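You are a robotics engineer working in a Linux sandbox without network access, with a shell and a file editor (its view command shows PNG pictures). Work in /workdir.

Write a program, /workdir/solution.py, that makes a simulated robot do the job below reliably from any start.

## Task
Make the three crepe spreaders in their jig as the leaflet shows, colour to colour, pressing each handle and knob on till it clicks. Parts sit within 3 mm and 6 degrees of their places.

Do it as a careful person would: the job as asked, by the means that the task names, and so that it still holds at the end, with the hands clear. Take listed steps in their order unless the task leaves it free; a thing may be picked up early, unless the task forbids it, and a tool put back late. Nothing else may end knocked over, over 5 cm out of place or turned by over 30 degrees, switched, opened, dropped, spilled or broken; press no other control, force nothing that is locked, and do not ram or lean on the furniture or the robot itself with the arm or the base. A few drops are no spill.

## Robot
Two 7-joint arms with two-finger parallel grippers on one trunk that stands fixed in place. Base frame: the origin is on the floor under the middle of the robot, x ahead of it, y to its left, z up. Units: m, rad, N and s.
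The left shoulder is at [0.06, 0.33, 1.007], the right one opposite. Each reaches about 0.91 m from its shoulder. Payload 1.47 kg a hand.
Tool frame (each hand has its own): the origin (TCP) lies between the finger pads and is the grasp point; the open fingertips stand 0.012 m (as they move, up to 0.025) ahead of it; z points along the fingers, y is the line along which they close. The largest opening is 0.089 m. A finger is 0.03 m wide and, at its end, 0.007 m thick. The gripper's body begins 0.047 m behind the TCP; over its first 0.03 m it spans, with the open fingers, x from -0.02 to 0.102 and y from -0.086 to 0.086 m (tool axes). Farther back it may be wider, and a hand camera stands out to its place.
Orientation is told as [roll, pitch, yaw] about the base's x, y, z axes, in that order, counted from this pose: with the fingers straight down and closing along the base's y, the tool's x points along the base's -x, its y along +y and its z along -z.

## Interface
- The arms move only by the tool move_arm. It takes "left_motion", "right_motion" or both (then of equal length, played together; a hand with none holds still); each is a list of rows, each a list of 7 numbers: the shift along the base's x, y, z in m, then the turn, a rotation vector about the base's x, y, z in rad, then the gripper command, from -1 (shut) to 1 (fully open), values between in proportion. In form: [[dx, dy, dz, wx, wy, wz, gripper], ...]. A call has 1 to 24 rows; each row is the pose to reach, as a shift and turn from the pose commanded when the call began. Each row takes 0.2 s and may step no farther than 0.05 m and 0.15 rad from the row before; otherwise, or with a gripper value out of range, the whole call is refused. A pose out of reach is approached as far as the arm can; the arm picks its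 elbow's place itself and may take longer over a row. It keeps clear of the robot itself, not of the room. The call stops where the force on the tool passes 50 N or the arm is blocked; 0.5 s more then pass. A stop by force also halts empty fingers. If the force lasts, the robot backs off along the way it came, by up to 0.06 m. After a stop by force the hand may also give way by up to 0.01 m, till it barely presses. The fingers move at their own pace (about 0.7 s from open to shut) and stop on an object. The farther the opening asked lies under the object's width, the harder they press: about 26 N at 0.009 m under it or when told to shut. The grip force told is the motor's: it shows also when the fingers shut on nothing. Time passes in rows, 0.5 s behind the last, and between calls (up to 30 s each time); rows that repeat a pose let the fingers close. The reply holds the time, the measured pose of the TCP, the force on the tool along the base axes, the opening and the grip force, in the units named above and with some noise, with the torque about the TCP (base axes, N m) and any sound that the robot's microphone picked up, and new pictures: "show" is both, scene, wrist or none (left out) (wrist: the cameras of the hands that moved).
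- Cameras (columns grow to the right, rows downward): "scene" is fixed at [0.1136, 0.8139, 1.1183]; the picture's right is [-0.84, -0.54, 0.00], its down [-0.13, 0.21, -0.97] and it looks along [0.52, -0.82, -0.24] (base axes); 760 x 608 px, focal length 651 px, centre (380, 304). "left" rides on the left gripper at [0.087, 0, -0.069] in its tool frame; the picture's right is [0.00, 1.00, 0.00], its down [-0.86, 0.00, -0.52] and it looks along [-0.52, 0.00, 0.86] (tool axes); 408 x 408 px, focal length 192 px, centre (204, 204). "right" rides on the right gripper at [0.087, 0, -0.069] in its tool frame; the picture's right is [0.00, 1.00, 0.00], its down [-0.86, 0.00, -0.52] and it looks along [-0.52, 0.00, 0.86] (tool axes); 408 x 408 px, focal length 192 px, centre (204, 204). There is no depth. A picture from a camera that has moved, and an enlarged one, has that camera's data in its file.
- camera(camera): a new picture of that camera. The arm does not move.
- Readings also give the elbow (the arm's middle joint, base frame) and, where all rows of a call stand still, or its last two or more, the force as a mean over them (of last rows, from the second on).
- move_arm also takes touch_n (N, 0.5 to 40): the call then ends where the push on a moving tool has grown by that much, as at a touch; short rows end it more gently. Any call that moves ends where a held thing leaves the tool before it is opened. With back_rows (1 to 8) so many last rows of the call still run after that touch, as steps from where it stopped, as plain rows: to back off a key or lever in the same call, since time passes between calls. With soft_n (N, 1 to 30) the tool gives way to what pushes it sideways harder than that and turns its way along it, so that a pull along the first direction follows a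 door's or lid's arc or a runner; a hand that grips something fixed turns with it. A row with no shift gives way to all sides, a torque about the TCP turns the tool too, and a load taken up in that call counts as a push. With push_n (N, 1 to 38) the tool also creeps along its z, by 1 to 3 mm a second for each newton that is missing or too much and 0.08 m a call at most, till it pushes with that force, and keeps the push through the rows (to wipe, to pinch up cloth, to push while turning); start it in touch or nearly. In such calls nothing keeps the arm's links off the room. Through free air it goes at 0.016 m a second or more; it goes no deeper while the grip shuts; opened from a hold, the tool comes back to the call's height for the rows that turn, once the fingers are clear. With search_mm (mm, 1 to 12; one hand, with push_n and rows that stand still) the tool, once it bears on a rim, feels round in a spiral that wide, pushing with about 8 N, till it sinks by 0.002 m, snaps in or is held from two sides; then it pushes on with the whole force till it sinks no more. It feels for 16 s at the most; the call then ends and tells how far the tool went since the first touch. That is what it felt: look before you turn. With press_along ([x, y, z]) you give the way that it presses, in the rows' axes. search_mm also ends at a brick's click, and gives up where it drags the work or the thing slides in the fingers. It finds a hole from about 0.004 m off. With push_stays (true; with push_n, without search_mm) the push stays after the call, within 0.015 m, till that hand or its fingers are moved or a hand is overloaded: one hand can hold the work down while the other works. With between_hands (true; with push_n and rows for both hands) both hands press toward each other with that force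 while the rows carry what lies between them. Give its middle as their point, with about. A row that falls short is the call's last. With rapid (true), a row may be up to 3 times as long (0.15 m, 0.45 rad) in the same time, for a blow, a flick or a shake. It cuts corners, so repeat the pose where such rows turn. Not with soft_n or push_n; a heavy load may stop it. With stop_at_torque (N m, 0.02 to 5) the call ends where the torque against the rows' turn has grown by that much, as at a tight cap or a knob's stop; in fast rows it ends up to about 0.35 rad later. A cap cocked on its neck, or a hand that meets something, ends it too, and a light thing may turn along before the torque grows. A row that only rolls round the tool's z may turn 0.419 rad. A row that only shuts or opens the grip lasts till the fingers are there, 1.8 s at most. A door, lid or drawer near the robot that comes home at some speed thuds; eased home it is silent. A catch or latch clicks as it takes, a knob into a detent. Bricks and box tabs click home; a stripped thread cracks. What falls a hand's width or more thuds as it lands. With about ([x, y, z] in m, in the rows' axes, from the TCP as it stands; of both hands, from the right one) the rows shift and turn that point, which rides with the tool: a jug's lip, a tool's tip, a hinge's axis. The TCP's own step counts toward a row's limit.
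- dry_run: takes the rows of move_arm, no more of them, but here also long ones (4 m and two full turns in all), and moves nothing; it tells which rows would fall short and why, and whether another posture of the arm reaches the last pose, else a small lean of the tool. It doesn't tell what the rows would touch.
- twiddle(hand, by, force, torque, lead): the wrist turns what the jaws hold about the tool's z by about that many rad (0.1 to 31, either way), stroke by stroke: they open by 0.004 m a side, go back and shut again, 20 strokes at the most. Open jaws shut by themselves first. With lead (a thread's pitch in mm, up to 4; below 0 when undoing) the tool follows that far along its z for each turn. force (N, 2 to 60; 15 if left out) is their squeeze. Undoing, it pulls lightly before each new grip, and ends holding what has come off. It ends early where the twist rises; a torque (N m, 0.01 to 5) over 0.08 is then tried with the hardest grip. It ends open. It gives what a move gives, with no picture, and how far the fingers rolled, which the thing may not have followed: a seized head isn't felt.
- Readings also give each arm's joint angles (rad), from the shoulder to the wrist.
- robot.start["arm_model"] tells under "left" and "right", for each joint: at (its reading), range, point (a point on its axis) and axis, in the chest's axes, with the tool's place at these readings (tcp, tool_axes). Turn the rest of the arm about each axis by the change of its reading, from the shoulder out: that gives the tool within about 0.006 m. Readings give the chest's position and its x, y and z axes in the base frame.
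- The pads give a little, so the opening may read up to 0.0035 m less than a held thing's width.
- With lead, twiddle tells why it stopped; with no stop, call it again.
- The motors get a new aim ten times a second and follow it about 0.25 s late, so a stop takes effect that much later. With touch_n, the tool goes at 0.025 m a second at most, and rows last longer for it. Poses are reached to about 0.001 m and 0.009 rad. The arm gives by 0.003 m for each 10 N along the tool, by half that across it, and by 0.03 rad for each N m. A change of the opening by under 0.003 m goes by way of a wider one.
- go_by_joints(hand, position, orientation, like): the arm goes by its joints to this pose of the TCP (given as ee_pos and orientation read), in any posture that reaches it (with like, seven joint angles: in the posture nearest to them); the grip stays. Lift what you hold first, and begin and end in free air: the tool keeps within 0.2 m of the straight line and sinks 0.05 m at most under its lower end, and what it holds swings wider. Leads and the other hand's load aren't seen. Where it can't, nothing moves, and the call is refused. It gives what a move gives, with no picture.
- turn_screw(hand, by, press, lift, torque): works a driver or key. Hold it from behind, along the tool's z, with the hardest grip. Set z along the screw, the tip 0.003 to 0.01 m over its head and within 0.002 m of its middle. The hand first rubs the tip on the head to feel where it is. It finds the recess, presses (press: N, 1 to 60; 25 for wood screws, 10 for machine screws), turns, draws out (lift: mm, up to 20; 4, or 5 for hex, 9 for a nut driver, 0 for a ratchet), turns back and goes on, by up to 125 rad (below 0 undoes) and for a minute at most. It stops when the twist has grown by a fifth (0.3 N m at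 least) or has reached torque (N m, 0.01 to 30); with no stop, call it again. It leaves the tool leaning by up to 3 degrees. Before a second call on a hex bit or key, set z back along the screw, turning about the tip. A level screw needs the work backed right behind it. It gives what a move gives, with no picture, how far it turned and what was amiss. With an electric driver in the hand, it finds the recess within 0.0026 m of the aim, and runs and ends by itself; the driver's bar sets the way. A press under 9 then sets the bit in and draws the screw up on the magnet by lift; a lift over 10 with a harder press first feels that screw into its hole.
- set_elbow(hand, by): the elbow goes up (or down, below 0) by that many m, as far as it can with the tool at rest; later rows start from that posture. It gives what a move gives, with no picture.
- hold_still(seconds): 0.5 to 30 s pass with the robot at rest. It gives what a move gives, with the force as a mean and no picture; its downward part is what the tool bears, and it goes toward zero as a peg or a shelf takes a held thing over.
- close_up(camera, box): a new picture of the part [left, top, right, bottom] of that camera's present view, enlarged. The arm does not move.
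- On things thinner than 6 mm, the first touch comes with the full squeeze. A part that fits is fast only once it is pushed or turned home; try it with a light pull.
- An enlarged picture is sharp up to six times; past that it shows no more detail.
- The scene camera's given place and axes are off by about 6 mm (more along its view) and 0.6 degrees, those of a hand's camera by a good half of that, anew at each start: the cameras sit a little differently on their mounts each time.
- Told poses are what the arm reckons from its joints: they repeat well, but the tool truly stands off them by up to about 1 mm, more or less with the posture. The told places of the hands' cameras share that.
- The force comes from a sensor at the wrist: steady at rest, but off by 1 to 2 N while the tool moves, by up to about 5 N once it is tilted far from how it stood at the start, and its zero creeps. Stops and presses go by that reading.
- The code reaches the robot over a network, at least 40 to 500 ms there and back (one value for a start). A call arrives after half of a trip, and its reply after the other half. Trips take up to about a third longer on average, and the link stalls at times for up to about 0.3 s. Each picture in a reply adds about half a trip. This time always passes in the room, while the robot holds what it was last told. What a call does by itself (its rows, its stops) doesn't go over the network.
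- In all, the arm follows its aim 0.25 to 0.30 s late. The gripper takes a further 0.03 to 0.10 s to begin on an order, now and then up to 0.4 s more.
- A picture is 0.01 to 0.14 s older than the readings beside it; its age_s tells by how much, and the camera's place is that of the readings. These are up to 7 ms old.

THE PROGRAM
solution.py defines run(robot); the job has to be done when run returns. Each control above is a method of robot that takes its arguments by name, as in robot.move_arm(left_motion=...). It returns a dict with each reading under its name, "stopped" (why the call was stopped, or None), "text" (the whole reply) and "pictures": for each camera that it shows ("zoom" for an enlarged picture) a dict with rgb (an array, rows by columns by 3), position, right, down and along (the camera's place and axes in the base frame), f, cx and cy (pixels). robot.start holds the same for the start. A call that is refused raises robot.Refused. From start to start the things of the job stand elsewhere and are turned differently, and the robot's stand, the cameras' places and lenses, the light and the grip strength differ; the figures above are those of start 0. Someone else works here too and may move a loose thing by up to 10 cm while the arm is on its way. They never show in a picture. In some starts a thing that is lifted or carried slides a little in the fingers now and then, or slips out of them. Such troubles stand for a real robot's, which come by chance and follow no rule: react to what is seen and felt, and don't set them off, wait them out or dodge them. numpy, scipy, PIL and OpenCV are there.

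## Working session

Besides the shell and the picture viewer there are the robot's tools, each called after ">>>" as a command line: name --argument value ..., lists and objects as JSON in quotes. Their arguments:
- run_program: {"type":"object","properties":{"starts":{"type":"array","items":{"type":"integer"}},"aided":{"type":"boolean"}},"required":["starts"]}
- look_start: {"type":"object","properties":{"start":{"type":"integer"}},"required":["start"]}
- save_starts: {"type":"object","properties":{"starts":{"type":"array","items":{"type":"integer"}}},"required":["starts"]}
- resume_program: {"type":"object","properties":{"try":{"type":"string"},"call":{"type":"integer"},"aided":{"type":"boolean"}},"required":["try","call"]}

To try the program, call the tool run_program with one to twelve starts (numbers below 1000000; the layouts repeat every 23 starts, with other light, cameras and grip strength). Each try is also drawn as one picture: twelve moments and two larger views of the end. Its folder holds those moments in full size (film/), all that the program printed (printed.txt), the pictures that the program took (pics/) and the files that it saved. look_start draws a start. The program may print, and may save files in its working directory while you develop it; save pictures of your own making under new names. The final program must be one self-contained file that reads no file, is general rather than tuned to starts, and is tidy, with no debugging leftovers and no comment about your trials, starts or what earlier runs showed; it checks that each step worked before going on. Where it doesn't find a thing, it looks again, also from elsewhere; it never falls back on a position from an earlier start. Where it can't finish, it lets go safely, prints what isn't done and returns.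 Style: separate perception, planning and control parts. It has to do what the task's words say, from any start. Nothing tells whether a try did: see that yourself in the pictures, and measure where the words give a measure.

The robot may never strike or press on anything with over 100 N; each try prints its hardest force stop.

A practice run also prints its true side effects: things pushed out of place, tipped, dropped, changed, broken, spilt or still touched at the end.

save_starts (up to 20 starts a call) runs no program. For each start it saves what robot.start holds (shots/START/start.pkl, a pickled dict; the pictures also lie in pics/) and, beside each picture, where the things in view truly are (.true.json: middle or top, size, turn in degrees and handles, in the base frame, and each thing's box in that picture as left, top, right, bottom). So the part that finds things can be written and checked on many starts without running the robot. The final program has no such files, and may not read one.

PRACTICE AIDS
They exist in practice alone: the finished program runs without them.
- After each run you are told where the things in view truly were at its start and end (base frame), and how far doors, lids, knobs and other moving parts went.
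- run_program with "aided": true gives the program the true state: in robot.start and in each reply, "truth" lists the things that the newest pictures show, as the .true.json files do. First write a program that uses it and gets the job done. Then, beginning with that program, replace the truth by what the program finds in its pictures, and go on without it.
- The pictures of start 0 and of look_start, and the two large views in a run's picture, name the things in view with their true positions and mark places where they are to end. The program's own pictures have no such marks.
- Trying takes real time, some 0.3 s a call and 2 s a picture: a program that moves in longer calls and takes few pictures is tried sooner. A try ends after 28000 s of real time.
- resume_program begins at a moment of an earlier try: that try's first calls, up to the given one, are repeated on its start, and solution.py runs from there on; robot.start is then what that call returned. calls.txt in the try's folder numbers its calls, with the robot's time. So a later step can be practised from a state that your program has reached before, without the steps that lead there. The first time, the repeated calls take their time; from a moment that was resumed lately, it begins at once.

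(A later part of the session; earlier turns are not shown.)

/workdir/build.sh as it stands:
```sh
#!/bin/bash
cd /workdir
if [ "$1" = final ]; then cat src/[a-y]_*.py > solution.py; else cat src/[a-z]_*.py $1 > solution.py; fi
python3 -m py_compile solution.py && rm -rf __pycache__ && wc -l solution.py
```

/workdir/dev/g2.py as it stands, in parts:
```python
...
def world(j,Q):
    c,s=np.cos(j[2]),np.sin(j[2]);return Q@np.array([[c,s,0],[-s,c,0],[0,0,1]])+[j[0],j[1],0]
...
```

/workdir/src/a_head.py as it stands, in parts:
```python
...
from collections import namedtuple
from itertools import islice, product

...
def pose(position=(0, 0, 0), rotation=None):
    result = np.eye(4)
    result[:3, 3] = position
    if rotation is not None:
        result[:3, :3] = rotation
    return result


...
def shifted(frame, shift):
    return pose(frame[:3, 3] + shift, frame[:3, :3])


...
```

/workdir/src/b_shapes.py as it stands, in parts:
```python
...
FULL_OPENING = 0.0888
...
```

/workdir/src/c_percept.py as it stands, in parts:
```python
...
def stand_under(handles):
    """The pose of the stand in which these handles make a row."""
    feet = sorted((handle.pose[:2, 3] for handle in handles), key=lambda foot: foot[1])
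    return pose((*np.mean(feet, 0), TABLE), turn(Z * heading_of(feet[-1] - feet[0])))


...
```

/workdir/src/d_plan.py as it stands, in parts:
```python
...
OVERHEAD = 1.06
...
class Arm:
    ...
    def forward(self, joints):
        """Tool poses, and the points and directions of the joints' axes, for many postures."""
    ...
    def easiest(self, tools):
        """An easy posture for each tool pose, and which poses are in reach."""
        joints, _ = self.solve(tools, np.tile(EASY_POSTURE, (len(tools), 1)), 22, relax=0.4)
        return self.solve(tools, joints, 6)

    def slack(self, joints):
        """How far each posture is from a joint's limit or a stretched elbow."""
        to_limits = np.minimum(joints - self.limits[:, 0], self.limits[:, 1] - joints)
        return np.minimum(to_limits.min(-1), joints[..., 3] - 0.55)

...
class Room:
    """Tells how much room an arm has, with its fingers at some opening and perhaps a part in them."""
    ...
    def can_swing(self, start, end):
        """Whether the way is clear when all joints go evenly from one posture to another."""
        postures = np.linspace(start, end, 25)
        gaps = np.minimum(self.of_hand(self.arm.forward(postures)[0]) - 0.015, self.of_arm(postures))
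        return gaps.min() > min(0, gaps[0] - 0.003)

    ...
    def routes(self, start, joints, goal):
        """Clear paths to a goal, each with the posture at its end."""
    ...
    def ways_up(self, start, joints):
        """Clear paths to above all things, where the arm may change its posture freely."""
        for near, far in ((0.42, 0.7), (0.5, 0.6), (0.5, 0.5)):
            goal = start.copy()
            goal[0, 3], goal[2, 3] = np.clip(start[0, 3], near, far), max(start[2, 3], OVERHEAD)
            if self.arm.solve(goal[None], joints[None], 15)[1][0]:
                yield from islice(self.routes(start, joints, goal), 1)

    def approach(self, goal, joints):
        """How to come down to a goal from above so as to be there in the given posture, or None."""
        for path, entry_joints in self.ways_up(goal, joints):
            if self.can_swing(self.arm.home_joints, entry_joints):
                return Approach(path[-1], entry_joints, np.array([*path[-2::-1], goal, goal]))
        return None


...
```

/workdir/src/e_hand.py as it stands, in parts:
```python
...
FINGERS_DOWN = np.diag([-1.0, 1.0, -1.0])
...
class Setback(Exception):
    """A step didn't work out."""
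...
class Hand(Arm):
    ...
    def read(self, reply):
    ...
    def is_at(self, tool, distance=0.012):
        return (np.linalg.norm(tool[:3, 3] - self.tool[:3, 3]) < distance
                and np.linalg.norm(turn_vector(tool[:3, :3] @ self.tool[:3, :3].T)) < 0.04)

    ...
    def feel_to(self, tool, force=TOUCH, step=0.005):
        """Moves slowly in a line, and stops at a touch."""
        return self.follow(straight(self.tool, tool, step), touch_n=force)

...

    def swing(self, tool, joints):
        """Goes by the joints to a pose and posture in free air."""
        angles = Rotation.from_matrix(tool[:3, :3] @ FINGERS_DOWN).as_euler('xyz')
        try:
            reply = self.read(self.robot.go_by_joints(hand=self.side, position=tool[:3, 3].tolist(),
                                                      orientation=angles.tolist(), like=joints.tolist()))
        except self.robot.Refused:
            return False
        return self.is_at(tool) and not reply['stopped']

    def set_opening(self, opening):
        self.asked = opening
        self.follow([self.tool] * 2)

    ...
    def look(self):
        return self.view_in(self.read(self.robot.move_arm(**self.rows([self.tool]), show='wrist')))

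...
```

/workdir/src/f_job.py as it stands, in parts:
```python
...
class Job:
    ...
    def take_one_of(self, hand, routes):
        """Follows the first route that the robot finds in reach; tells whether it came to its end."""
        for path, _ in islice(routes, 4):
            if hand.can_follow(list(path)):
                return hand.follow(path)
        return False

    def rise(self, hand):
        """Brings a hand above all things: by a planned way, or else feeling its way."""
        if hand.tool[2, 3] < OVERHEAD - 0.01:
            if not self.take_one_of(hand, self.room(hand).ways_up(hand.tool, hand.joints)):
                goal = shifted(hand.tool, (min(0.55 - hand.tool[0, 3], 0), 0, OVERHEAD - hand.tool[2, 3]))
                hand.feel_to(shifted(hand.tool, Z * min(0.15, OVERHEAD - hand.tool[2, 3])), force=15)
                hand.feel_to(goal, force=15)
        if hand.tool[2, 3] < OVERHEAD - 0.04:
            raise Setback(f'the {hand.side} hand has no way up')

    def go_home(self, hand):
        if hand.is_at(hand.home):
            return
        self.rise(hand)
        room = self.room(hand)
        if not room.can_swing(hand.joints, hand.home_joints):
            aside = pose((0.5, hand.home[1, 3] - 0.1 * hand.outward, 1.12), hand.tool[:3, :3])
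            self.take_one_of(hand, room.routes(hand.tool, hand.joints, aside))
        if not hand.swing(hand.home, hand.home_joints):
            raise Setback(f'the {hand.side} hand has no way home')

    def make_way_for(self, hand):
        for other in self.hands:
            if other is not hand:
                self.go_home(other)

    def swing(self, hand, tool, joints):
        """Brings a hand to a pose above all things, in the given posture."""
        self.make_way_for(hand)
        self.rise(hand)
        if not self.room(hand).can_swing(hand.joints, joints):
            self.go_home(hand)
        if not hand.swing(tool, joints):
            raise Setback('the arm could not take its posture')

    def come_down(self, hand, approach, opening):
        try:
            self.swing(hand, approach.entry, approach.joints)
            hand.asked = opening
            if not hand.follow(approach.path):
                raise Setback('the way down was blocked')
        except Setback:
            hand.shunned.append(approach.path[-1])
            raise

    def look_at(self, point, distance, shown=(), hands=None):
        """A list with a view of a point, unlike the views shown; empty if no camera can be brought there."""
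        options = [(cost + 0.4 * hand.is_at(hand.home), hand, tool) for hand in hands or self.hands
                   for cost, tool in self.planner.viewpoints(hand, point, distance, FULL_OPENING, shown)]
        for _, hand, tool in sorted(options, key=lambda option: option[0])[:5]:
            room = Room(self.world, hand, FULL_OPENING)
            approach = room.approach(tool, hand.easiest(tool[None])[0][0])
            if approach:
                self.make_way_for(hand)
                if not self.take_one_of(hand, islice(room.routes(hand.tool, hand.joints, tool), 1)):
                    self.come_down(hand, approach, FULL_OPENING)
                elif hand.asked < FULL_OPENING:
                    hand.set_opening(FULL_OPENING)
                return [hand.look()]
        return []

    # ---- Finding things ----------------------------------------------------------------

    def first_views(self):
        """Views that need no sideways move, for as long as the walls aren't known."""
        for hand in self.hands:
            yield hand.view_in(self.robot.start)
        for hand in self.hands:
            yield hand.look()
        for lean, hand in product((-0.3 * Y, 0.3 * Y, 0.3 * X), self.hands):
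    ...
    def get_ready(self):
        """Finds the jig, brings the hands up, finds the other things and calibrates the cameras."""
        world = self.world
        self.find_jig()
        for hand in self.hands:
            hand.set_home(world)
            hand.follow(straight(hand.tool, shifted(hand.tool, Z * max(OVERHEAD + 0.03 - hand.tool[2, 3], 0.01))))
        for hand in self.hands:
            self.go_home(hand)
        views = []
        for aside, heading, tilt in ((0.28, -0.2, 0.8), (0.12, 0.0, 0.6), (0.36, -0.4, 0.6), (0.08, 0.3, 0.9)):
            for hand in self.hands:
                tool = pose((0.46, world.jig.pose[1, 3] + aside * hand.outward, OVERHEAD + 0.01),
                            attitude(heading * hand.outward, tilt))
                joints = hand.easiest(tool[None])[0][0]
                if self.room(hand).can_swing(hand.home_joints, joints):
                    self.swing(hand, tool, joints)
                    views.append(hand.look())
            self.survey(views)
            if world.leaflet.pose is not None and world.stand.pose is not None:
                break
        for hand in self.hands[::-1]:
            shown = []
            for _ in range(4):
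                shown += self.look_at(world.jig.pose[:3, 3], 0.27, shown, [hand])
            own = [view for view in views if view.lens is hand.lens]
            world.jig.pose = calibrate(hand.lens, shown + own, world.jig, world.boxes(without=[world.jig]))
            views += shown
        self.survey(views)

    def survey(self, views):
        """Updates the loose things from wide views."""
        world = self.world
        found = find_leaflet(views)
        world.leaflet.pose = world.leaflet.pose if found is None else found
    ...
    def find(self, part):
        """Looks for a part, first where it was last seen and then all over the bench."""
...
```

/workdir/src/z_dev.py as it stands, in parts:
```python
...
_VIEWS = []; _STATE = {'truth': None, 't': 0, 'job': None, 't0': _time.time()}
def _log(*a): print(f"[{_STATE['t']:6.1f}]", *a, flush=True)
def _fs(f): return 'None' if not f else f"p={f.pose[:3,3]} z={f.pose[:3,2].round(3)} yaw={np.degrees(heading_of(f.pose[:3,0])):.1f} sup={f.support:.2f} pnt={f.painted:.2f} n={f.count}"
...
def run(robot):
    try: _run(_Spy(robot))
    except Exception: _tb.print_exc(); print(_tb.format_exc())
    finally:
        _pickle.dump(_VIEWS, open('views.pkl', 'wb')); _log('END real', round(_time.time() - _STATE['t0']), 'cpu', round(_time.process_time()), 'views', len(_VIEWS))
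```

View /workdir/runs/010_start5/film.png

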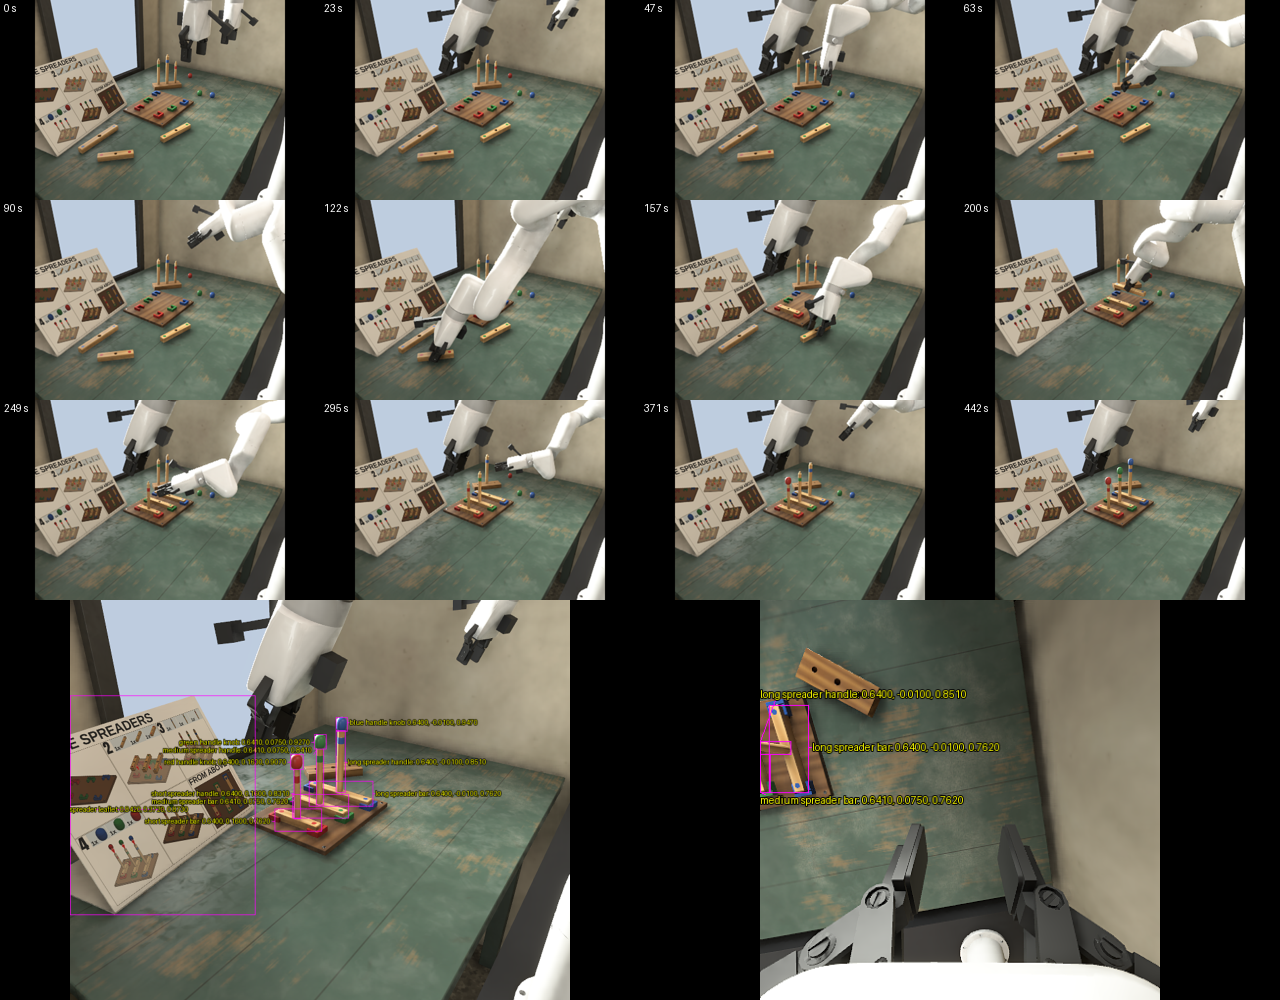

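```bash
cd /workdir; awk '/calibrate/{c++} {print}' runs/010_start0/printed.txt | sed -n 22,110p | cut -c1-230
```

```text
[  24.4]    #12 r 1 [0. 0. 0.] {'show': 'wrist'} p=[0.5894, -0.0973, 0.9127] w=0.0888 F=[0.0, 0.6, 0.0] 
[  27.5]    #14 r 10 [-69.  -81.2 -84.4]  p=[0.5198, -0.1778, 0.8283] w=0.0888 F=[-0.1, 0.0, -0.4] q=[-1.09  1.11  1.07  2.72 -0.27 -0.78 -1.1 ] 
[  28.4]    #15 r 1 [0. 0. 0.] {'show': 'wrist'} p=[0.52, -0.1778, 0.8282] w=0.0888 F=[0.0, -0.2, -0.1] 
[  34.3]    #17 r 24 [  3.6 164.8  36.6]  p=[0.5232, -0.0136, 0.8647] w=0.0888 F=[0.0, 0.9, -0.5] q=[ 0.61  0.96  0.61  1.48  1.66 -1.39 -0.86] 
[  35.2]    #18 r 1 [0.4 0.6 0.1]  p=[0.5242, -0.0132, 0.8654] w=0.0888 F=[0.0, 0.2, -0.2] 
[  36.0]    #19 r 1 [0. 0. 0.] {'show': 'wrist'} p=[0.5242, -0.0132, 0.8655] w=0.0888 F=[0.0, 0.4, -0.2] 
[  40.3]    #21 r 9 [  0.    0.  194.5]  p=[0.5237, -0.013, 1.0596] w=0.0888 F=[0.1, 0.1, -0.4] 
[  45.3]    #22 r J   p=[0.6373, -0.0858, 1.0597] w=0.0888 F=[0.2, 0.0, 0.1] q=[ 0.21  0.49  0.21  1.16  0.02  1.41 -0.92] 
[  47.6]    #23 r 8 [   0.     0.  -138.4]  p=[0.6368, -0.0856, 0.9213] w=0.0888 F=[0.2, 0.1, 0.1] 
[  48.5]    #24 r 1 [0. 0. 0.] {'show': 'wrist'} p=[0.6369, -0.0855, 0.9217] w=0.0888 F=[0.1, -0.2, 0.3] 
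[  48.5]  calibrate [3, 4, 5, 6, 2] [ -0.9894   0.4069  -1.273   -4.3391   6.2114 -10.4368] [ 0.6392 -0.0743  0.7402] 0.0025
[  51.1]    #26 r 7 [  0.    0.  138.3]  p=[0.637, -0.0856, 1.0597] w=0.0888 F=[-0.3, -0.3, 0.1] 
[  53.5]    #27 r J   p=[0.47, -0.4206, 1.0799] w=0.0888 F=[0.2, 0.6, 0.1] q=[-0.14 -0.51 -0.07  2.34 -0.04  0.92  0.01] 
[  58.7]    #29 l 22 [ 122.9 -462.8 -167.1]  p=[0.593, -0.0431, 0.9131] w=0.0888 F=[-0.1, 0.8, -1.3] q=[ 0.3   0.44  0.34  1.79 -0.26  0.56  0.17] 
[  59.5]    #30 l 1 [0. 0. 0.] {'show': 'wrist'} p=[0.5929, -0.0428, 0.9131] w=0.0888 F=[-0.1, 1.0, -1.5] 
[  62.5]    #32 l 10 [-51.1  93.7 -84.8]  p=[0.5417, 0.0512, 0.828] w=0.0888 F=[1.0, 2.6, -3.2] q=[-0.12  0.75  0.37  2.39 -0.67 -0.96 -0.19] 
[  63.4]    #33 l 1 [0. 0. 0.] {'show': 'wrist'} p=[0.5417, 0.051, 0.8279] w=0.0888 F=[0.9, 2.4, -3.3] 
[  67.1]    #35 l 11 [  0.    0.  232.1]  p=[0.5419, 0.0514, 1.0597] w=0.0888 F=[0.9, 2.9, -3.7] q=[-0.41  0.1   0.56  2.24 -1.34 -0.68  0.86] 
[  71.3]    #36 l J   p=[0.6338, 0.0228, 1.06] w=0.0888 F=[-1.1, 1.1, -1.5] q=[-0.15  0.45  0.61  1.44  0.38  1.06 -1.29] 
[  73.8]    #37 l 9 [  -0.6   -0.3 -166.4]  p=[0.6327, 0.0227, 0.8935] w=0.0888 F=[-0.7, 1.0, -1.4] 
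[  74.7]    #38 l 1 [0. 0. 0.] {'show': 'wrist'} p=[0.6326, 0.0227, 0.8936] w=0.0888 F=[-0.7, 1.0, -1.5] 
[  80.3]    #40 l 23 [-119.8 -134.7  -28.8]  p=[0.5125, -0.1127, 0.8646] w=0.0888 F=[2.7, 1.7, -1.2] q=[ 1.01  1.18  0.28  0.83  1.91 -1.28 -1.27] 
[  81.2]    #41 l 1 [0. 0. 0.] {'show': 'wrist'} p=[0.513, -0.1126, 0.8649] w=0.0888 F=[2.8, 1.9, -1.3] 
[  81.2]  calibrate [7, 8, 9, 10, 1] [-1.3093  0.3964  3.9341  1.0702  0.2704  4.5261] [ 0.6407 -0.0746  0.7402] -0.0009
[  81.2]  leaflet (array([0.83 , 0.228, 0.74 ]), 0.0)
[  81.2]  find_again red handle v[1, 2, 3, 4, 5, 6, 7, 8, 9, 10] p=[ 0.6168 -0.4267  0.7619] z=[-0.006 -0.     1.   ] yaw=3.6 sup=0.87 pnt=0.84 n=118 TRUE c=[0.616, -0.428, 0.821] tilt=0 err=[ 0.4  1.2 -0.1] (0.3s)
[  81.2]  find_again green handle v[1, 2, 3, 4, 5, 6, 7, 8, 9, 10] p=[ 0.6306 -0.3279  0.7621] z=[-0.002 -0.001  1.   ] yaw=5.1 sup=0.71 pnt=0.79 n=185 TRUE c=[0.631, -0.329, 0.831] tilt=0 err=[-0.5  1.   0.1] (0.4s)
[  81.2]  find_again blue handle v[1, 2, 3, 4, 5, 6, 7, 8, 9, 10] p=[ 0.6232 -0.376   0.7623] z=[-0.002 -0.009  1.   ] yaw=8.1 sup=0.78 pnt=0.86 n=122 TRUE c=[0.624, -0.378, 0.841] tilt=0 err=[-0.9  1.3  0.3] (0.3s)
[  81.2]  find_again red bar v[1, 2, 3, 4, 5, 6, 7, 8, 9, 10] p=[0.7697 0.2307 0.7601] z=[0.    0.001 1.   ] yaw=-83.0 sup=0.68 pnt=0.64 n=294 TRUE c=[0.768, 0.23, 0.75] tilt=0 err=[1.7 0.7 0.1] (0.2s)
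[  81.2]  find_upright green bar v[1, 2, 3, 4, 5, 6, 7, 8, 9, 10] p=[0.446  0.1064 0.7602] z=[ 0.    -0.001  1.   ] yaw=65.3 sup=0.84 pnt=0.88 n=444 TRUE c=[0.446, 0.106, 0.75] tilt=0 err=[-0.   0.4  0.2] (3.2s)
[  81.2]  find_again blue bar v[1, 2, 3, 4, 5, 6, 7, 8, 9, 10] p=[0.6652 0.1723 0.7604] z=[-0.001 -0.001  1.   ] yaw=51.1 sup=0.77 pnt=0.73 n=682 TRUE c=[0.665, 0.173, 0.75] tilt=0 err=[ 0.2 -0.7  0.4] (0.2s)
[  81.2]  find_again red knob v[1, 2, 3, 4, 5, 6, 7, 8, 9, 10] p=[ 0.5201 -0.3811  0.74  ] z=[0. 0. 1.] yaw=-3.7 sup=0.94 pnt=0.91 n=48 TRUE c=[0.52, -0.382, 0.755] tilt=0 err=[ 0.1  0.9 -0.5] (0.1s)
[  81.2]  find_again green knob v[1, 2, 3, 4, 5, 6, 7, 8, 9, 10] p=[ 0.6585 -0.5043  0.74  ] z=[0. 0. 1.] yaw=0.4 sup=0.89 pnt=0.80 n=16 TRUE c=[0.658, -0.505, 0.755] tilt=0 err=[ 0.5  0.7 -0.5] (0.1s)
[  81.2]  find_again blue knob v[1, 2, 3, 4, 5, 6, 7, 8, 9, 10] p=[ 0.4479 -0.226   0.74  ] z=[-0. -0.  1.] yaw=7.6 sup=0.94 pnt=0.92 n=134 TRUE c=[0.448, -0.226, 0.755] tilt=0 err=[-0.1 -0.  -0.5] (0.2s)
[  81.2] FIT_PART red bar
[  81.2] PICK red bar ('left', array([-1.45,  0.5 ]), array([-0.0029,  0.    ,  0.0112]), 0.042, array([-0.29,  0.6 ,  0.44,  1.1 ,  0.25,  1.4 , -1.41])) (0.6s)
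[  96.4]    #42 l 24 [  0.   0. 120.] {'touch_n': 15} p=[0.5123, -0.1107, 0.9793] w=0.0888 F=[2.8, 1.5, -1.4] q=[ 1.01  1.18  0.43  0.45  1.85 -1.48 -1.6 ] 
[  97.3]    #43 l 6 [ 0.7 -1.9 35.6] {'touch_n': 15} p=[0.512, -0.1105, 0.9803] w=0.0888 F=[2.6, 1.6, -1.4] 
[  98.5]    #44 l 16 [ 1.  -2.1 79.7] {'touch_n': 15} p=[0.5111, -0.1099, 0.987] w=0.0888 F=[2.9, 1.8, -1.5] q=[ 0.99  1.17  0.52  0.48  1.77 -1.5  -1.59] 
red bar: the left hand has no way up
[  98.5] RECOVER
[  98.5] FIT_PART red bar
[  98.5] PICK red bar ('left', array([-1.45,  0.2 ]), array([-0.0009,  0.    ,  0.0102]), 0.042, array([-0.05,  0.67,  0.25,  0.87,  0.04,  1.56, -1.3 ])) (0.6s)
[ 100.3]    #45 l 15 [ 0.  0. 73.] {'touch_n': 15} p=[0.51, -0.1081, 1.001] w=0.0888 F=[2.6, 2.0, -1.2] q=[ 0.96  1.15  0.65  0.5   1.66 -1.54 -1.61] 
[ 101.3]    #46 l 12 [ 1.1 -1.8 59. ] {'touch_n': 15} p=[0.5093, -0.1069, 1.0058] w=0.0888 F=[2.9, 1.8, -1.3] q=[ 0.96  1.14  0.65  0.5   1.66 -1.54 -1.61] 
red bar: the left hand has no way up
[ 101.3] RECOVER
[ 101.3] FIT_PART red bar
[ 101.3] PICK red bar ('left', array([-1.45,  0.95]), array([-0.0096,  0.    ,  0.0067]), 0.042, array([-0.66,  0.69,  0.67,  1.21,  0.55,  1.38, -1.68])) (0.5s)
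[ 102.7]    #47 l 11 [ 0.   0.  54.2] {'touch_n': 15} p=[0.5086, -0.106, 1.0107] w=0.0888 F=[2.6, 1.5, -1.3] q=[ 0.96  1.13  0.66  0.5   1.66 -1.55 -1.62] 
[ 103.7]    #48 l 10 [ 0.7 -0.9 49.3] {'touch_n': 15} p=[0.5082, -0.1045, 1.015] w=0.0888 F=[2.8, 1.7, -1.5] q=[ 0.92  1.11  0.72  0.56  1.6  -1.57 -1.59] 
red bar: the left hand has no way up
[ 103.7] RECOVER
[ 103.7] FIT_PART green bar
[ 103.7] PICK green bar ('right', array([1.14, 0.5 ]), array([-0.0029,  0.    ,  0.0112]), 0.042, array([-0.04,  0.  ,  0.84,  1.95,  0.24,  0.73, -0.48])) (0.6s)
[ 105.3]    #49 l 10 [ 0.  0. 45.] {'touch_n': 15} p=[0.5077, -0.1029, 1.0242] w=0.0888 F=[2.9, 1.8, -1.5] q=[ 0.95  1.13  0.72  0.48  1.6  -1.58 -1.64] 
[ 106.4]    #50 l 8 [ 0.5 -1.6 35.8] {'touch_n': 15} p=[0.5071, -0.1016, 1.0281] w=0.0888 F=[2.6, 1.9, -1.3] 
[ 110.7]    #51 l J   p=[0.4694, 0.4201, 1.0803] w=0.0888 F=[0.8, 1.3, -0.7] q=[-0.16 -0.52 -0.05  2.34 -0.02  0.92  0.01] 
[ 113.4]    #52 r J   p=[0.4455, 0.103, 1.06] w=0.0888 F=[-0.1, -0.2, 0.3] q=[-0.01  0.    0.81  1.95  0.23  0.73 -0.47] 
[ 117.0]    #53 r 11 [  -0.7    0.8 -223.6]  p=[0.444, 0.1044, 0.8365] w=0.0419 F=[-0.4, 0.0, 0.0] q=[ 0.25  0.41  0.56  2.22 -0.1   0.11 -0.32] 
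[ 117.9]    #54 r 1 [0. 0. 0.] {'show': 'wrist'} p=[0.4441, 0.1044, 0.8364] w=0.0419 F=[-0.4, 0.1, 0.1] 
[ 117.9]  find_again green bar v[11] p=[0.4449 0.1068 0.7601] z=[-0.    -0.001  1.   ] yaw=65.6 sup=1.00 pnt=0.96 n=189 TRUE c=[0.446, 0.106, 0.75] tilt=0 err=[-1.1  0.8  0.1] (0.1s)
[ 121.5]    #55 r 14 [ -0.4  -0.2 -65.1] {'touch_n': 6} p=[0.444, 0.1044, 0.7717] w=0.0419 F=[-0.1, -0.1, 0.4] q=[ 0.39  0.56  0.4   2.21 -0.16 -0.04 -0.3 ] 
[ 122.9]    #56 r 2 [0. 0. 0.]  p=[0.4444, 0.1041, 0.7716] w=0.0221 F=[-0.1, 0.0, 0.4] 
[ 124.5]    #57 r 4 [ 0.  0. 40.]  p=[0.4442, 0.1039, 0.8119] w=0.0221 F=[-0.4, 0.2, -0.3] 
[ 125.4]    #58 r 1 [0. 0. 0.] {'show': 'wrist'} p=[0.4441, 0.104, 0.8116] w=0.0221 F=[-0.1, 0.2, -0.3] 
[ 125.4]  find_held green bar v[12] p=[0.4435 0.1069 0.7998] z=[0.004 0.006 1.   ] yaw=66.1 sup=0.99 pnt=0.92 n=147 TRUE c=[0.444, 0.106, 0.79] tilt=0 err=[-0.5  0.8 -0.2] (0.5s)
[ 125.4] INSERT
[ 125.4] BRING
[ 129.9]    #60 r 15 [ 194.1 -180.3   14.4]  p=[0.638, -0.076, 0.8263] w=0.0221 F=[-0.2, 0.4, -0.1] q=[ 0.91  0.56 -0.48  1.99 -0.07  0.21  0.62] 
[ 130.8]    #61 r 1 [0. 0. 0.] {'show': 'wrist'} p=[0.638, -0.0758, 0.8263] w=0.0221 F=[0.0, 0.7, -0.5] 
[ 130.8]  find_held green bar v[13] p=[ 0.6396 -0.0744  0.814 ] z=[0.002 0.011 1.   ] yaw=-0.2 sup=0.99 pnt=0.92 n=147 TRUE c=[0.64, -0.076, 0.805] tilt=1 err=[-0.5  1.5 -1. ] (0.7s)
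[ 130.8]  find_again jig v[13] p=[ 0.6398 -0.0738  0.7398] z=[ 0.002 -0.001  1.   ] yaw=0.1 sup=0.91 pnt=0.91 n=182 (0.1s)
[ 133.1]    #62 r 5 [  0.4   0.4 -23.3] {'touch_n': 6} p=[0.6382, -0.0755, 0.8028] w=0.0221 F=[-0.1, 0.4, -0.2] 
[ 133.9]    #63 r 1 [0. 0. 0.] {'show': 'wrist'} p=[0.6385, -0.0758, 0.8029] w=0.0221 F=[0.0, 0.4, -0.3] 
[ 133.9]  find_held green bar v[14] p=[ 0.64   -0.0743  0.7905] z=[ 0.003 -0.008  1.   ] yaw=0.3 sup=0.99 pnt=0.92 n=148 TRUE c=[0.64, -0.075, 0.781] tilt=1 err=[-0.   0.8 -0.5] (0.5s)
[ 133.9] LOWER
[ 137.2]    #64 r 10 [  0.    0.  -22.7] {'touch_n': 5} p=[0.6386, -0.0754, 0.7837] w=0.0221 F=[0.0, 0.3, 0.4] q=[ 0.84  0.65 -0.42  1.99 -0.04  0.11  0.6 ] STOP stopped in row 10 (right hand): the force on the tool changed by as 
[ 137.2] LOWER -> True
[ 137.2] RELEASE
[ 138.7]    #65 r 2 [0. 0. 0.]  p=[0.6386, -0.0754, 0.7837] w=0.0429 F=[-0.5, 0.4, 0.7] 
[ 140.6]    #66 r 6 [ 0.  0. 65.]  p=[0.638, -0.076, 0.8484] w=0.0429 F=[-0.1, 0.0, 0.4] 
[ 141.4]    #67 r 1 [0. 0. 0.] {'show': 'wrist'} p=[0.6381, -0.076, 0.8484] w=0.0429 F=[-0.3, 0.1, 0.4] 
[ 141.4] IS_SEATED green bar
[ 141.4] IS_SEATED -> True
[ 141.4] FIT_PART blue bar
[ 141.4] PICK blue bar ('right', array([0.89, 0.5 ]), array([-0.0029,  0.    ,  0.0112]), 0.042, array([ 0.6 ,  0.9 ,  0.17,  0.64, -0.04,  1.12, -0.21])) (0.7s)
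[ 145.4]    #69 r 10 [  0.    0.  211.6]  p=[0.6389, -0.0751, 1.0598] w=0.0429 F=[-0.2, 0.2, 0.1] q=[ 0.93  0.21 -0.5   1.72 -0.15  0.78  0.55] 
[ 147.7]    #70 r J   p=[0.6633, 0.1701, 1.0593] w=0.0422 F=[-0.2, -0.1, 0.8] q=[ 0.61  0.91  0.16  0.61 -0.02  1.13 -0.21] 
```

```bash
cd /workdir; grep -n "FIT_PART green bar" runs/010_start17/printed.txt; awk '/FIT_PART green bar/{f=1} /FIT_PART blue bar/{f=0} f' runs/010_start17/printed.txt | cut -c1-230
```

```text
86:[ 118.8] FIT_PART green bar
100:[ 136.4] FIT_PART green bar
[ 118.8] FIT_PART green bar
[ 118.8] PICK green bar ('left', array([1.15, 0.5 ]), array([-0.0029,  0.    ,  0.0112]), 0.042, array([ 1.41,  0.23, -1.74,  1.95, -0.19,  0.91,  0.95])) (0.5s)
[ 121.8]    #60 l 10 [  0.    0.  212.3]  p=[0.6373, 0.2094, 1.0602] w=0.0424 F=[-0.9, 0.6, -0.6] q=[ 0.21  0.03  0.03  1.92 -0.17  0.71  0.33] 
[ 124.6]    #61 l J   p=[0.5675, 0.5225, 1.0597] w=0.0424 F=[0.0, -0.5, 0.3] q=[ 1.38  0.26 -1.73  1.95 -0.14  0.9   0.92] 
[ 127.4]    #62 l 11 [  -0.1    0.1 -223.3]  p=[0.5668, 0.5227, 0.8368] w=0.0424 F=[-0.3, -0.8, -0.2] q=[ 0.74  0.52 -1.02  2.24  0.07  0.32  0.94] 
[ 128.2]    #63 l 1 [0. 0. 0.] {'show': 'wrist'} p=[0.5668, 0.5227, 0.8366] w=0.0424 F=[-0.1, -0.7, -0.3] 
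[ 128.2]  find_again green bar v[16] p=[0.5659 0.5169 0.76  ] z=[-0.    -0.001  1.   ] yaw=66.2 sup=1.00 pnt=0.96 n=195 TRUE c=[0.566, 0.517, 0.75] tilt=0 err=[-0.1 -0.1 -0. ] (0.1s)
[ 131.7]    #64 l 14 [ -2.   -8.4 -65.4] {'touch_n': 6} p=[0.5651, 0.5144, 0.7716] w=0.0424 F=[-0.3, -0.7, -0.4] q=[ 0.61  0.65 -0.84  2.25  0.14  0.18  0.96] 
[ 133.1]    #65 l 2 [0. 0. 0.]  p=[0.565, 0.5143, 0.7716] w=0.0 F=[0.0, -1.0, 0.0] 
[ 133.1] RELEASE
[ 134.5]    #66 l 2 [0. 0. 0.]  p=[0.565, 0.5143, 0.7716] w=0.0421 F=[-0.1, -0.7, 0.1] 
[ 136.4]    #67 l 6 [ 0.  0. 65.]  p=[0.5652, 0.514, 0.8359] w=0.0421 F=[-0.4, -0.6, -0.2] 
green bar: the fingers missed it
[ 136.4] RECOVER
[ 136.4] FIT_PART green bar
[ 136.4] FIND green bar
[ 139.2]    #69 l 10 [-52.3 -16.7 126.7]  p=[0.5128, 0.4972, 0.9634] w=0.0421 F=[-0.5, -0.1, -0.3] q=[ 0.87 -0.49 -1.16  2.36 -0.74  0.69  0.54] 
[ 140.6]    #70 l 2 [0. 0. 0.]  p=[0.5129, 0.4973, 0.9633] w=0.0889 F=[-0.8, 0.1, -0.7] 
[ 141.4]    #71 l 1 [0. 0. 0.] {'show': 'wrist'} p=[0.5129, 0.4973, 0.9633] w=0.0889 F=[-1.0, 0.3, -0.4] 
[ 141.4]  find_anyhow green bar v[17] p=[0.4937 0.5079 0.7601] z=[ 0.011 -0.01   1.   ] yaw=66.5 sup=1.00 pnt=0.96 n=143 TRUE c=[0.494, 0.508, 0.75] tilt=0 err=[-0.4 -0.   0.1] (0.4s)
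[ 144.3]    #73 l 9 [-134.    35.2 -114.8]  p=[0.3789, 0.5329, 0.8479] w=0.0889 F=[-2.2, 1.1, -1.2] 
[ 145.1]    #74 l 1 [0. 0. 0.] {'show': 'wrist'} p=[0.3791, 0.5331, 0.8479] w=0.0889 F=[-2.0, 1.1, -1.2] 
[ 145.1]  find_anyhow green bar v[18, 17] p=[0.4937 0.5078 0.7606] z=[0.005 0.    1.   ] yaw=-113.6 sup=0.98 pnt=0.98 n=310 TRUE c=[0.494, 0.508, 0.75] tilt=0 err=[-0.3 -0.2  0.6] (1.0s)
[ 145.1] PICK green bar ('left', array([ 1.16, -0.  ]), array([0.    , 0.    , 0.0075]), 0.042, array([-0.19, -0.04, -0.19,  1.81, -0.01,  1.37,  0.78])) (0.4s)
[ 149.0]    #76 l 10 [ 40.9   0.  212.1]  p=[0.42, 0.5322, 1.061] w=0.0889 F=[-2.3, 1.2, -1.2] q=[ 0.48 -1.28 -1.06  2.59 -0.75  0.7  -0.31] 
[ 152.0]    #77 l J   p=[0.4931, 0.5082, 1.0596] w=0.0889 F=[-0.3, 0.2, 0.0] q=[-0.16 -0.04 -0.23  1.81 -0.01  1.37  0.78] 
[ 155.8]    #78 l 12 [   0.7   -0.4 -226.5]  p=[0.495, 0.5077, 0.8337] w=0.0424 F=[-0.2, 0.1, -0.1] q=[-0.17  0.2  -0.22  2.22  0.07  0.74  0.73] 
[ 156.6]    #79 l 1 [0. 0. 0.] {'show': 'wrist'} p=[0.4948, 0.5077, 0.8336] w=0.0424 F=[-0.4, 0.2, 0.0] 
[ 156.6]  find_again green bar v[19] p=[0.4935 0.5081 0.76  ] z=[ 0.004 -0.001  1.   ] yaw=-113.4 sup=1.00 pnt=0.96 n=198 TRUE c=[0.494, 0.508, 0.75] tilt=0 err=[-0.6  0.1  0. ] (0.1s)
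[ 160.1]    #80 l 14 [ -1.3   0.4 -66.1] {'touch_n': 6} p=[0.4935, 0.5078, 0.7675] w=0.0424 F=[-0.6, -0.3, -0.1] q=[-0.18  0.35 -0.2   2.24  0.12  0.56  0.69] 
[ 161.3]    #81 l 2 [0. 0. 0.]  p=[0.4934, 0.5075, 0.7675] w=0.0221 F=[-0.2, 0.2, -0.2] 
[ 162.7]    #82 l 4 [ 0.  0. 40.]  p=[0.4936, 0.5079, 0.8075] w=0.0221 F=[-0.2, -0.2, -0.5] 
[ 163.6]    #83 l 1 [0. 0. 0.] {'show': 'wrist'} p=[0.4937, 0.508, 0.8073] w=0.0221 F=[-0.2, 0.2, -0.9] 
[ 163.6]  find_held green bar v[20] p=[0.4934 0.5084 0.7994] z=[ 0.004 -0.002  1.   ] yaw=-113.5 sup=0.99 pnt=0.96 n=204 TRUE c=[0.494, 0.509, 0.79] tilt=0 err=[-0.7 -0.5 -0.6] (0.5s)
[ 163.6] INSERT
[ 163.6] BRING
[ 168.8]    #85 l 20 [ 145.9 -383.3   15. ]  p=[0.6389, 0.1243, 0.8224] w=0.0221 F=[-0.3, -0.1, -0.6] q=[ 0.2   0.65  0.18  1.56 -0.13  0.94  0.42] 
[ 169.6]    #86 l 1 [0. 0. 0.] {'show': 'wrist'} p=[0.6389, 0.1244, 0.8223] w=0.0221 F=[0.0, -0.1, -1.0] 
[ 169.6]  find_held green bar v[21] p=[0.6394 0.1245 0.8144] z=[0.004 0.004 1.   ] yaw=-179.7 sup=0.98 pnt=0.96 n=200 TRUE c=[0.639, 0.125, 0.805] tilt=0 err=[ 0.3 -0.6 -0.6] (0.6s)
[ 169.6]  find_again jig v[21] p=[0.6404 0.1247 0.7398] z=[0.003 0.003 1.   ] yaw=0.1 sup=0.97 pnt=0.97 n=345 (0.1s)
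[ 171.7]    #87 l 5 [  1.1   0.3 -23.7] {'touch_n': 6} p=[0.6403, 0.1249, 0.7992] w=0.0221 F=[-0.4, -0.1, -0.5] 
[ 172.5]    #88 l 1 [0. 0. 0.] {'show': 'wrist'} p=[0.6402, 0.1249, 0.7987] w=0.0221 F=[-0.3, -0.3, -0.7] 
[ 172.5]  find_held green bar v[22] p=[0.6407 0.1252 0.7909] z=[0.004 0.004 1.   ] yaw=179.7 sup=0.98 pnt=0.96 n=202 TRUE c=[0.641, 0.125, 0.781] tilt=0 err=[-0.3  0.2 -0.1] (0.5s)
[ 172.5] LOWER
[ 175.0]    #89 l 10 [  0.    0.  -23.1] {'touch_n': 5} p=[0.6402, 0.1247, 0.7877] w=0.0221 F=[-0.4, 0.1, -0.4] q=[ 0.21  0.7   0.16  1.58 -0.14  0.86  0.42] STOP stopped in row 8 (left hand): the force on the tool changed by as m
[ 180.0]    #90 l 3 [0. 0. 0.] {'push_n': 9, 'search_mm': 3} p=[0.6398, 0.1246, 0.7792] w=0.0221 F=[-0.3, 0.1, 0.7] STOP stopped in row 3 (left hand): it sank and bears again, or is held from two sides; the commanded pose is now t
[ 180.0] LOWER -> True
[ 180.0] RELEASE
[ 181.2]    #91 l 2 [0. 0. 0.]  p=[0.6398, 0.1246, 0.7792] w=0.0424 F=[-0.4, -0.2, 0.1] 
[ 183.0]    #92 l 6 [ 0.  0. 65.]  p=[0.6397, 0.1245, 0.8439] w=0.0424 F=[-0.3, -0.2, -0.3] 
[ 183.8]    #93 l 1 [0. 0. 0.] {'show': 'wrist'} p=[0.6399, 0.1247, 0.8438] w=0.0424 F=[-0.5, 0.0, -0.2] 
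[ 183.8] IS_SEATED green bar
[ 183.8] IS_SEATED -> True
```

```bash
cd /workdir; python3 - <<'E'
import re
p='src/z_dev.py'; s=open(p).read()
s=s.replace("""def _log(*a): print(f"[{_STATE['t']:6.1f}]", *a, flush=True)""","""_LOG = []; _print = print
def _log(*a): _LOG.append(f"[{_STATE['t']:6.1f}] " + ' '.join(map(str, a)))
def print(*a): _log('PRINT', *a); _print(f"[{_STATE['t']:.0f}]", *a)""")
s=s.replace("""'views', len(_VIEWS))""","""'views', len(_VIEWS))
        open('log.txt', 'w').write('\\n'.join(_LOG) + '\\n')""")
s=s.replace("except Exception: _tb.print_exc(); print(_tb.format_exc())","except Exception: print(_tb.format_exc())")
open(p,'w').write(s)

p='src/d_plan.py'; s=open(p).read()
s=s.replace('''    def approach(self, goal, joints):
''','''    def swing_up(self, joints):
        """A posture above all things to which the arm can go by its joints, or None."""
        postures = np.array([joints + share * (self.arm.home_joints - joints) + np.eye(7)[1] * lift
                             for share, lift in product((0, 0.2, 0.4, 0.7, 1), np.arange(-0.9, 0.91, 0.15))])
        postures = postures[(self.arm.forward(postures)[0][:, 2, 3] > OVERHEAD) & (self.arm.slack(postures) > -0.1)]
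        nearest_first = postures[np.argsort(np.linalg.norm(postures - joints, axis=1))]
        return next((posture for posture in nearest_first if self.can_swing(joints, posture)), None)

    def approach(self, goal, joints):
''')
open(p,'w').write(s)

p='src/e_hand.py'; s=open(p).read()
old=s[s.index("    def swing(self, tool, joints):"):s.index("    def set_opening")]
new='''    def swing(self, joints, tool=None, splits=2):
        """Goes by the joints to a posture in free air, in halves where the robot refuses the whole way."""
        tool = self.forward(joints[None])[0][0] if tool is None else tool
        angles = Rotation.from_matrix(tool[:3, :3] @ FINGERS_DOWN).as_euler('xyz')
        try:
            reply = self.read(self.robot.go_by_joints(hand=self.side, position=tool[:3, 3].tolist(),
                                                      orientation=angles.tolist(), like=joints.tolist()))
        except self.robot.Refused:
            return (splits > 0 and self.swing((self.joints + joints) / 2, None, splits - 1)
                    and self.swing(joints, tool, splits - 1))
        return self.is_at(tool) and not reply['stopped']

'''
s=s.replace(old,new)
open(p,'w').write(s)

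p='src/f_job.py'; s=open(p).read()
old=s[s.index("    def rise(self, hand):"):s.index("    def come_down")]
new='''    def rise(self, hand):
        """Brings a hand above all things: along a line, by its joints, or else feeling its way."""
        for attempt in range(6):
            if hand.tool[2, 3] > OVERHEAD - 0.03:
                return
            room = self.room(hand)
            if attempt or not self.take_one_of(hand, room.ways_up(hand.tool, hand.joints)):
                joints = room.swing_up(hand.joints)
                if joints is None or not hand.swing(joints):
                    hand.feel_to(shifted(hand.tool, 0.05 * Z - 0.01 * attempt * X), force=15)
        raise Setback(f'the {hand.side} hand has no way up')

    def go_home(self, hand):
        if hand.is_at(hand.home):
            return
        self.rise(hand)
        room = self.room(hand)
        if not room.can_swing(hand.joints, hand.home_joints):
            aside = pose((0.5, hand.home[1, 3] - 0.1 * hand.outward, 1.12), hand.tool[:3, :3])
            self.take_one_of(hand, room.routes(hand.tool, hand.joints, aside))
        if not hand.swing(hand.home_joints, hand.home):
            raise Setback(f'the {hand.side} hand has no way home')

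    def swing(self, hand, tool, joints):
        """Brings a hand to a pose above all things, in the given posture, with the other one out of its way."""
        for other in self.hands:
            if other is not hand:
                self.go_home(other)
        self.rise(hand)
        if not self.room(hand).can_swing(hand.joints, joints):
            self.go_home(hand)
        if not hand.swing(joints, tool):
            raise Setback('the arm could not take its posture')

'''
s=s.replace(old,new)
old=s[s.index("            room = Room(self.world, hand, FULL_OPENING)\n"):s.index("    # ---- Finding things")]
new='''            approach = Room(self.world, hand, FULL_OPENING).approach(tool, hand.easiest(tool[None])[0][0])
            if approach:
                with suppress(Setback):
                    self.come_down(hand, approach, FULL_OPENING)
                    return [hand.look()]
        return []

'''
s=s.replace(old,new)
s=s.replace('''                if self.room(hand).can_swing(hand.home_joints, joints):
                    self.swing(hand, tool, joints)
                    views.append(hand.look())
''','''                if self.room(hand).can_swing(hand.home_joints, joints):
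                    with suppress(Setback):
                        self.swing(hand, tool, joints)
                        views.append(hand.look())
''')
s=s.replace('''            views += shown
        self.survey(views)
''','''            views += shown
        self.survey(views)
        for part in world.parts:
            if part.pose is None:
                with suppress(Lost):
                    self.find(part)
''')
open(p,'w').write(s)
p='src/a_head.py'; s=open(p).read()
s=s.replace("from itertools import","from contextlib import suppress\nfrom itertools import")
open(p,'w').write(s)
E
grep -n "make_way_for" src/*; ./build.sh; python3 -c "import solution"; cat dev/pl1.py dev/vw.py dev/load.py
```

```text
1798 solution.py
import sys
__name__='x'
exec(open('/workdir/dev/lay.py').read())
JY={0:-.074,1:-.074,2:-.025,3:.077,4:.026,5:.08,6:-.074,7:.026,8:.075,9:.026,10:.075,11:.026,12:.127,13:.08,14:.026,15:-.074,16:-.074,17:.125,18:.026,19:.026,20:-.074,21:.077,22:.026}
def ht(R):
    f=np.cross(Z,R[:3,1]);return np.round([heading_of(f),np.arctan2(R[:3,2]@unit(f),-R[2,2])],2)
for n in map(int,sys.argv[1:]):
    s=pickle.load(open(f'/workdir/shots/{n}/start.pkl','rb'));w=world_of(n)
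    w.jig.pose=pose((.64,JY[n],TABLE));w.leaflet.pose=pose((.792,JY[n]+.366,TABLE))
    arms=[Arm(s,a) for a in('left','right')]
    for a in arms: a.set_home(w); a.tool,a.joints=a.home,a.home_joints
    P=Planner(w,arms)
    for part in w.parts:
        t=time.time();goal=w.seat(part)
        p=P.pick(part,[goal])
        if p is None: print(n,part,'NO PLAN',part.pose[:3,3],round(time.time()-t,1))
        else:
            tool=part.pose@p.grip;q=p.arm.easiest(tool[None])[0][0]
            pl=P.place(p.arm,part,inverse(p.grip),[goal],shifted(tool,Z*LIFT),q)
            print(n,part,p.arm.side,'pick',ht(tool),'tcp',p.grip[:3,3],'open',round(p.opening-part.width,3),'place',pl and ht(pl.goal@pl.spin@p.grip),'q',q.round(1),p.approach.joints.round(1),round(time.time()-t,1))
        part.pose=goal
exec(open('/workdir/dev/load.py').read())
def loadviews(run):
    D=pickle.load(open(glob.glob(f'/workdir/runs/{run}*/views.pkl')[0],'rb'))
    out=[]
    for d in D:
        l=Lens();l.error=d['lens'].copy()
        v=View(d['picture'],l,d['tool'],d['opening']);v.d=d;out.append(v)
    return out
def world_at(v):
    w=World()
    for t in (w.jig,w.leaflet,w.stand,*w.parts): t.pose=v.d['poses'][str(t)]
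    return w
def thing(w,name): return next(t for t in (w.jig,w.leaflet,w.stand,*w.parts) if str(t)==name)
def truth(v,name):
    T=v.d['truth'];T=T['things'] if isinstance(T,dict) and 'things' in T else T
    c,k=name.split();n={'red':'short','green':'medium','blue':'long'}[c]
    nm=f'{c} handle knob' if k=='knob' else f'{n} spreader {k}'
    return next((t for t in T if t['name']==nm),None)
def bgr(v,k=1): return cv2.resize(v.rgb[:,:,::-1].astype(np.uint8),None,fx=k,fy=k,interpolation=cv2.INTER_CUBIC)
import glob,pickle,json,sys,time
for _f in sorted(glob.glob('/workdir/src/[a-y]_*.py')): exec(compile(open(_f).read(),_f,'exec'))
sys.path.insert(0,'/workdir/dev')
from mont import mont
np.set_printoptions(precision=4,suppress=True,linewidth=200)
_s=pickle.load(open('/workdir/shots/0/start.pkl','rb'))
_R0=np.diag([-1.,1,-1])
def tool_of(r,side): return pose(r[side+'_ee_pos'],Rotation.from_euler('xyz',r[side+'_orientation']).as_matrix()@_R0)
def told(p): return pose(p['position'],turn(turn_vector(np.column_stack([p['right'],p['down'],p['along']]))))
_M=inverse(tool_of(_s,'left'))@told(_s['pictures']['left'])
def mkview(p,lens,w=0.0888): return View(p,lens,told(p)@inverse(_M),w)
def draw(view,items,k=2,boxes=(),reach=.001):
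    im=cv2.resize(view.rgb[:,:,::-1].astype(np.uint8),None,fx=k,fy=k,interpolation=cv2.INTER_CUBIC)
    for shape,at in items:
        e=trace(shape,at,view,reach,Boxes(view.gripper+list(boxes)))
        if e is None: continue
        px=view.project(carry(at,e.points))[0];g=e.found&(np.abs(misfit(e,at))<0.6+0.0005*e.scale)
        for p,o in zip(px,g): cv2.circle(im,tuple(int(round(x)) for x in (p+.5)*k-.5),1,(255,255,0) if o else (255,0,255),-1)
    return im
def fs(f): return 'None' if f is None else f"p={f.pose[:3,3]} z={f.pose[:3,2].round(3)} yaw={np.degrees(heading_of(f.pose[:3,0])):.1f} sup={f.support:.2f} pnt={f.painted:.2f} n={f.count} sd={(f.spread*1000).round(2)}"
```

```bash
cd /workdir; python3 - <<'E'
p='src/f_job.py'; s=open(p).read()
s=s.replace('''                with suppress(Lost):
                    self.find(part)
''','''                with suppress(Lost):
                    self.find(part)
        if all(handle.pose is not None for handle in world.handles.values()):
            world.stand.pose = stand_under(world.handles.values())
''')
open(p,'w').write(s)
E
./build.sh; python3 -c "import solution"
```

```text
1800 solution.py
```

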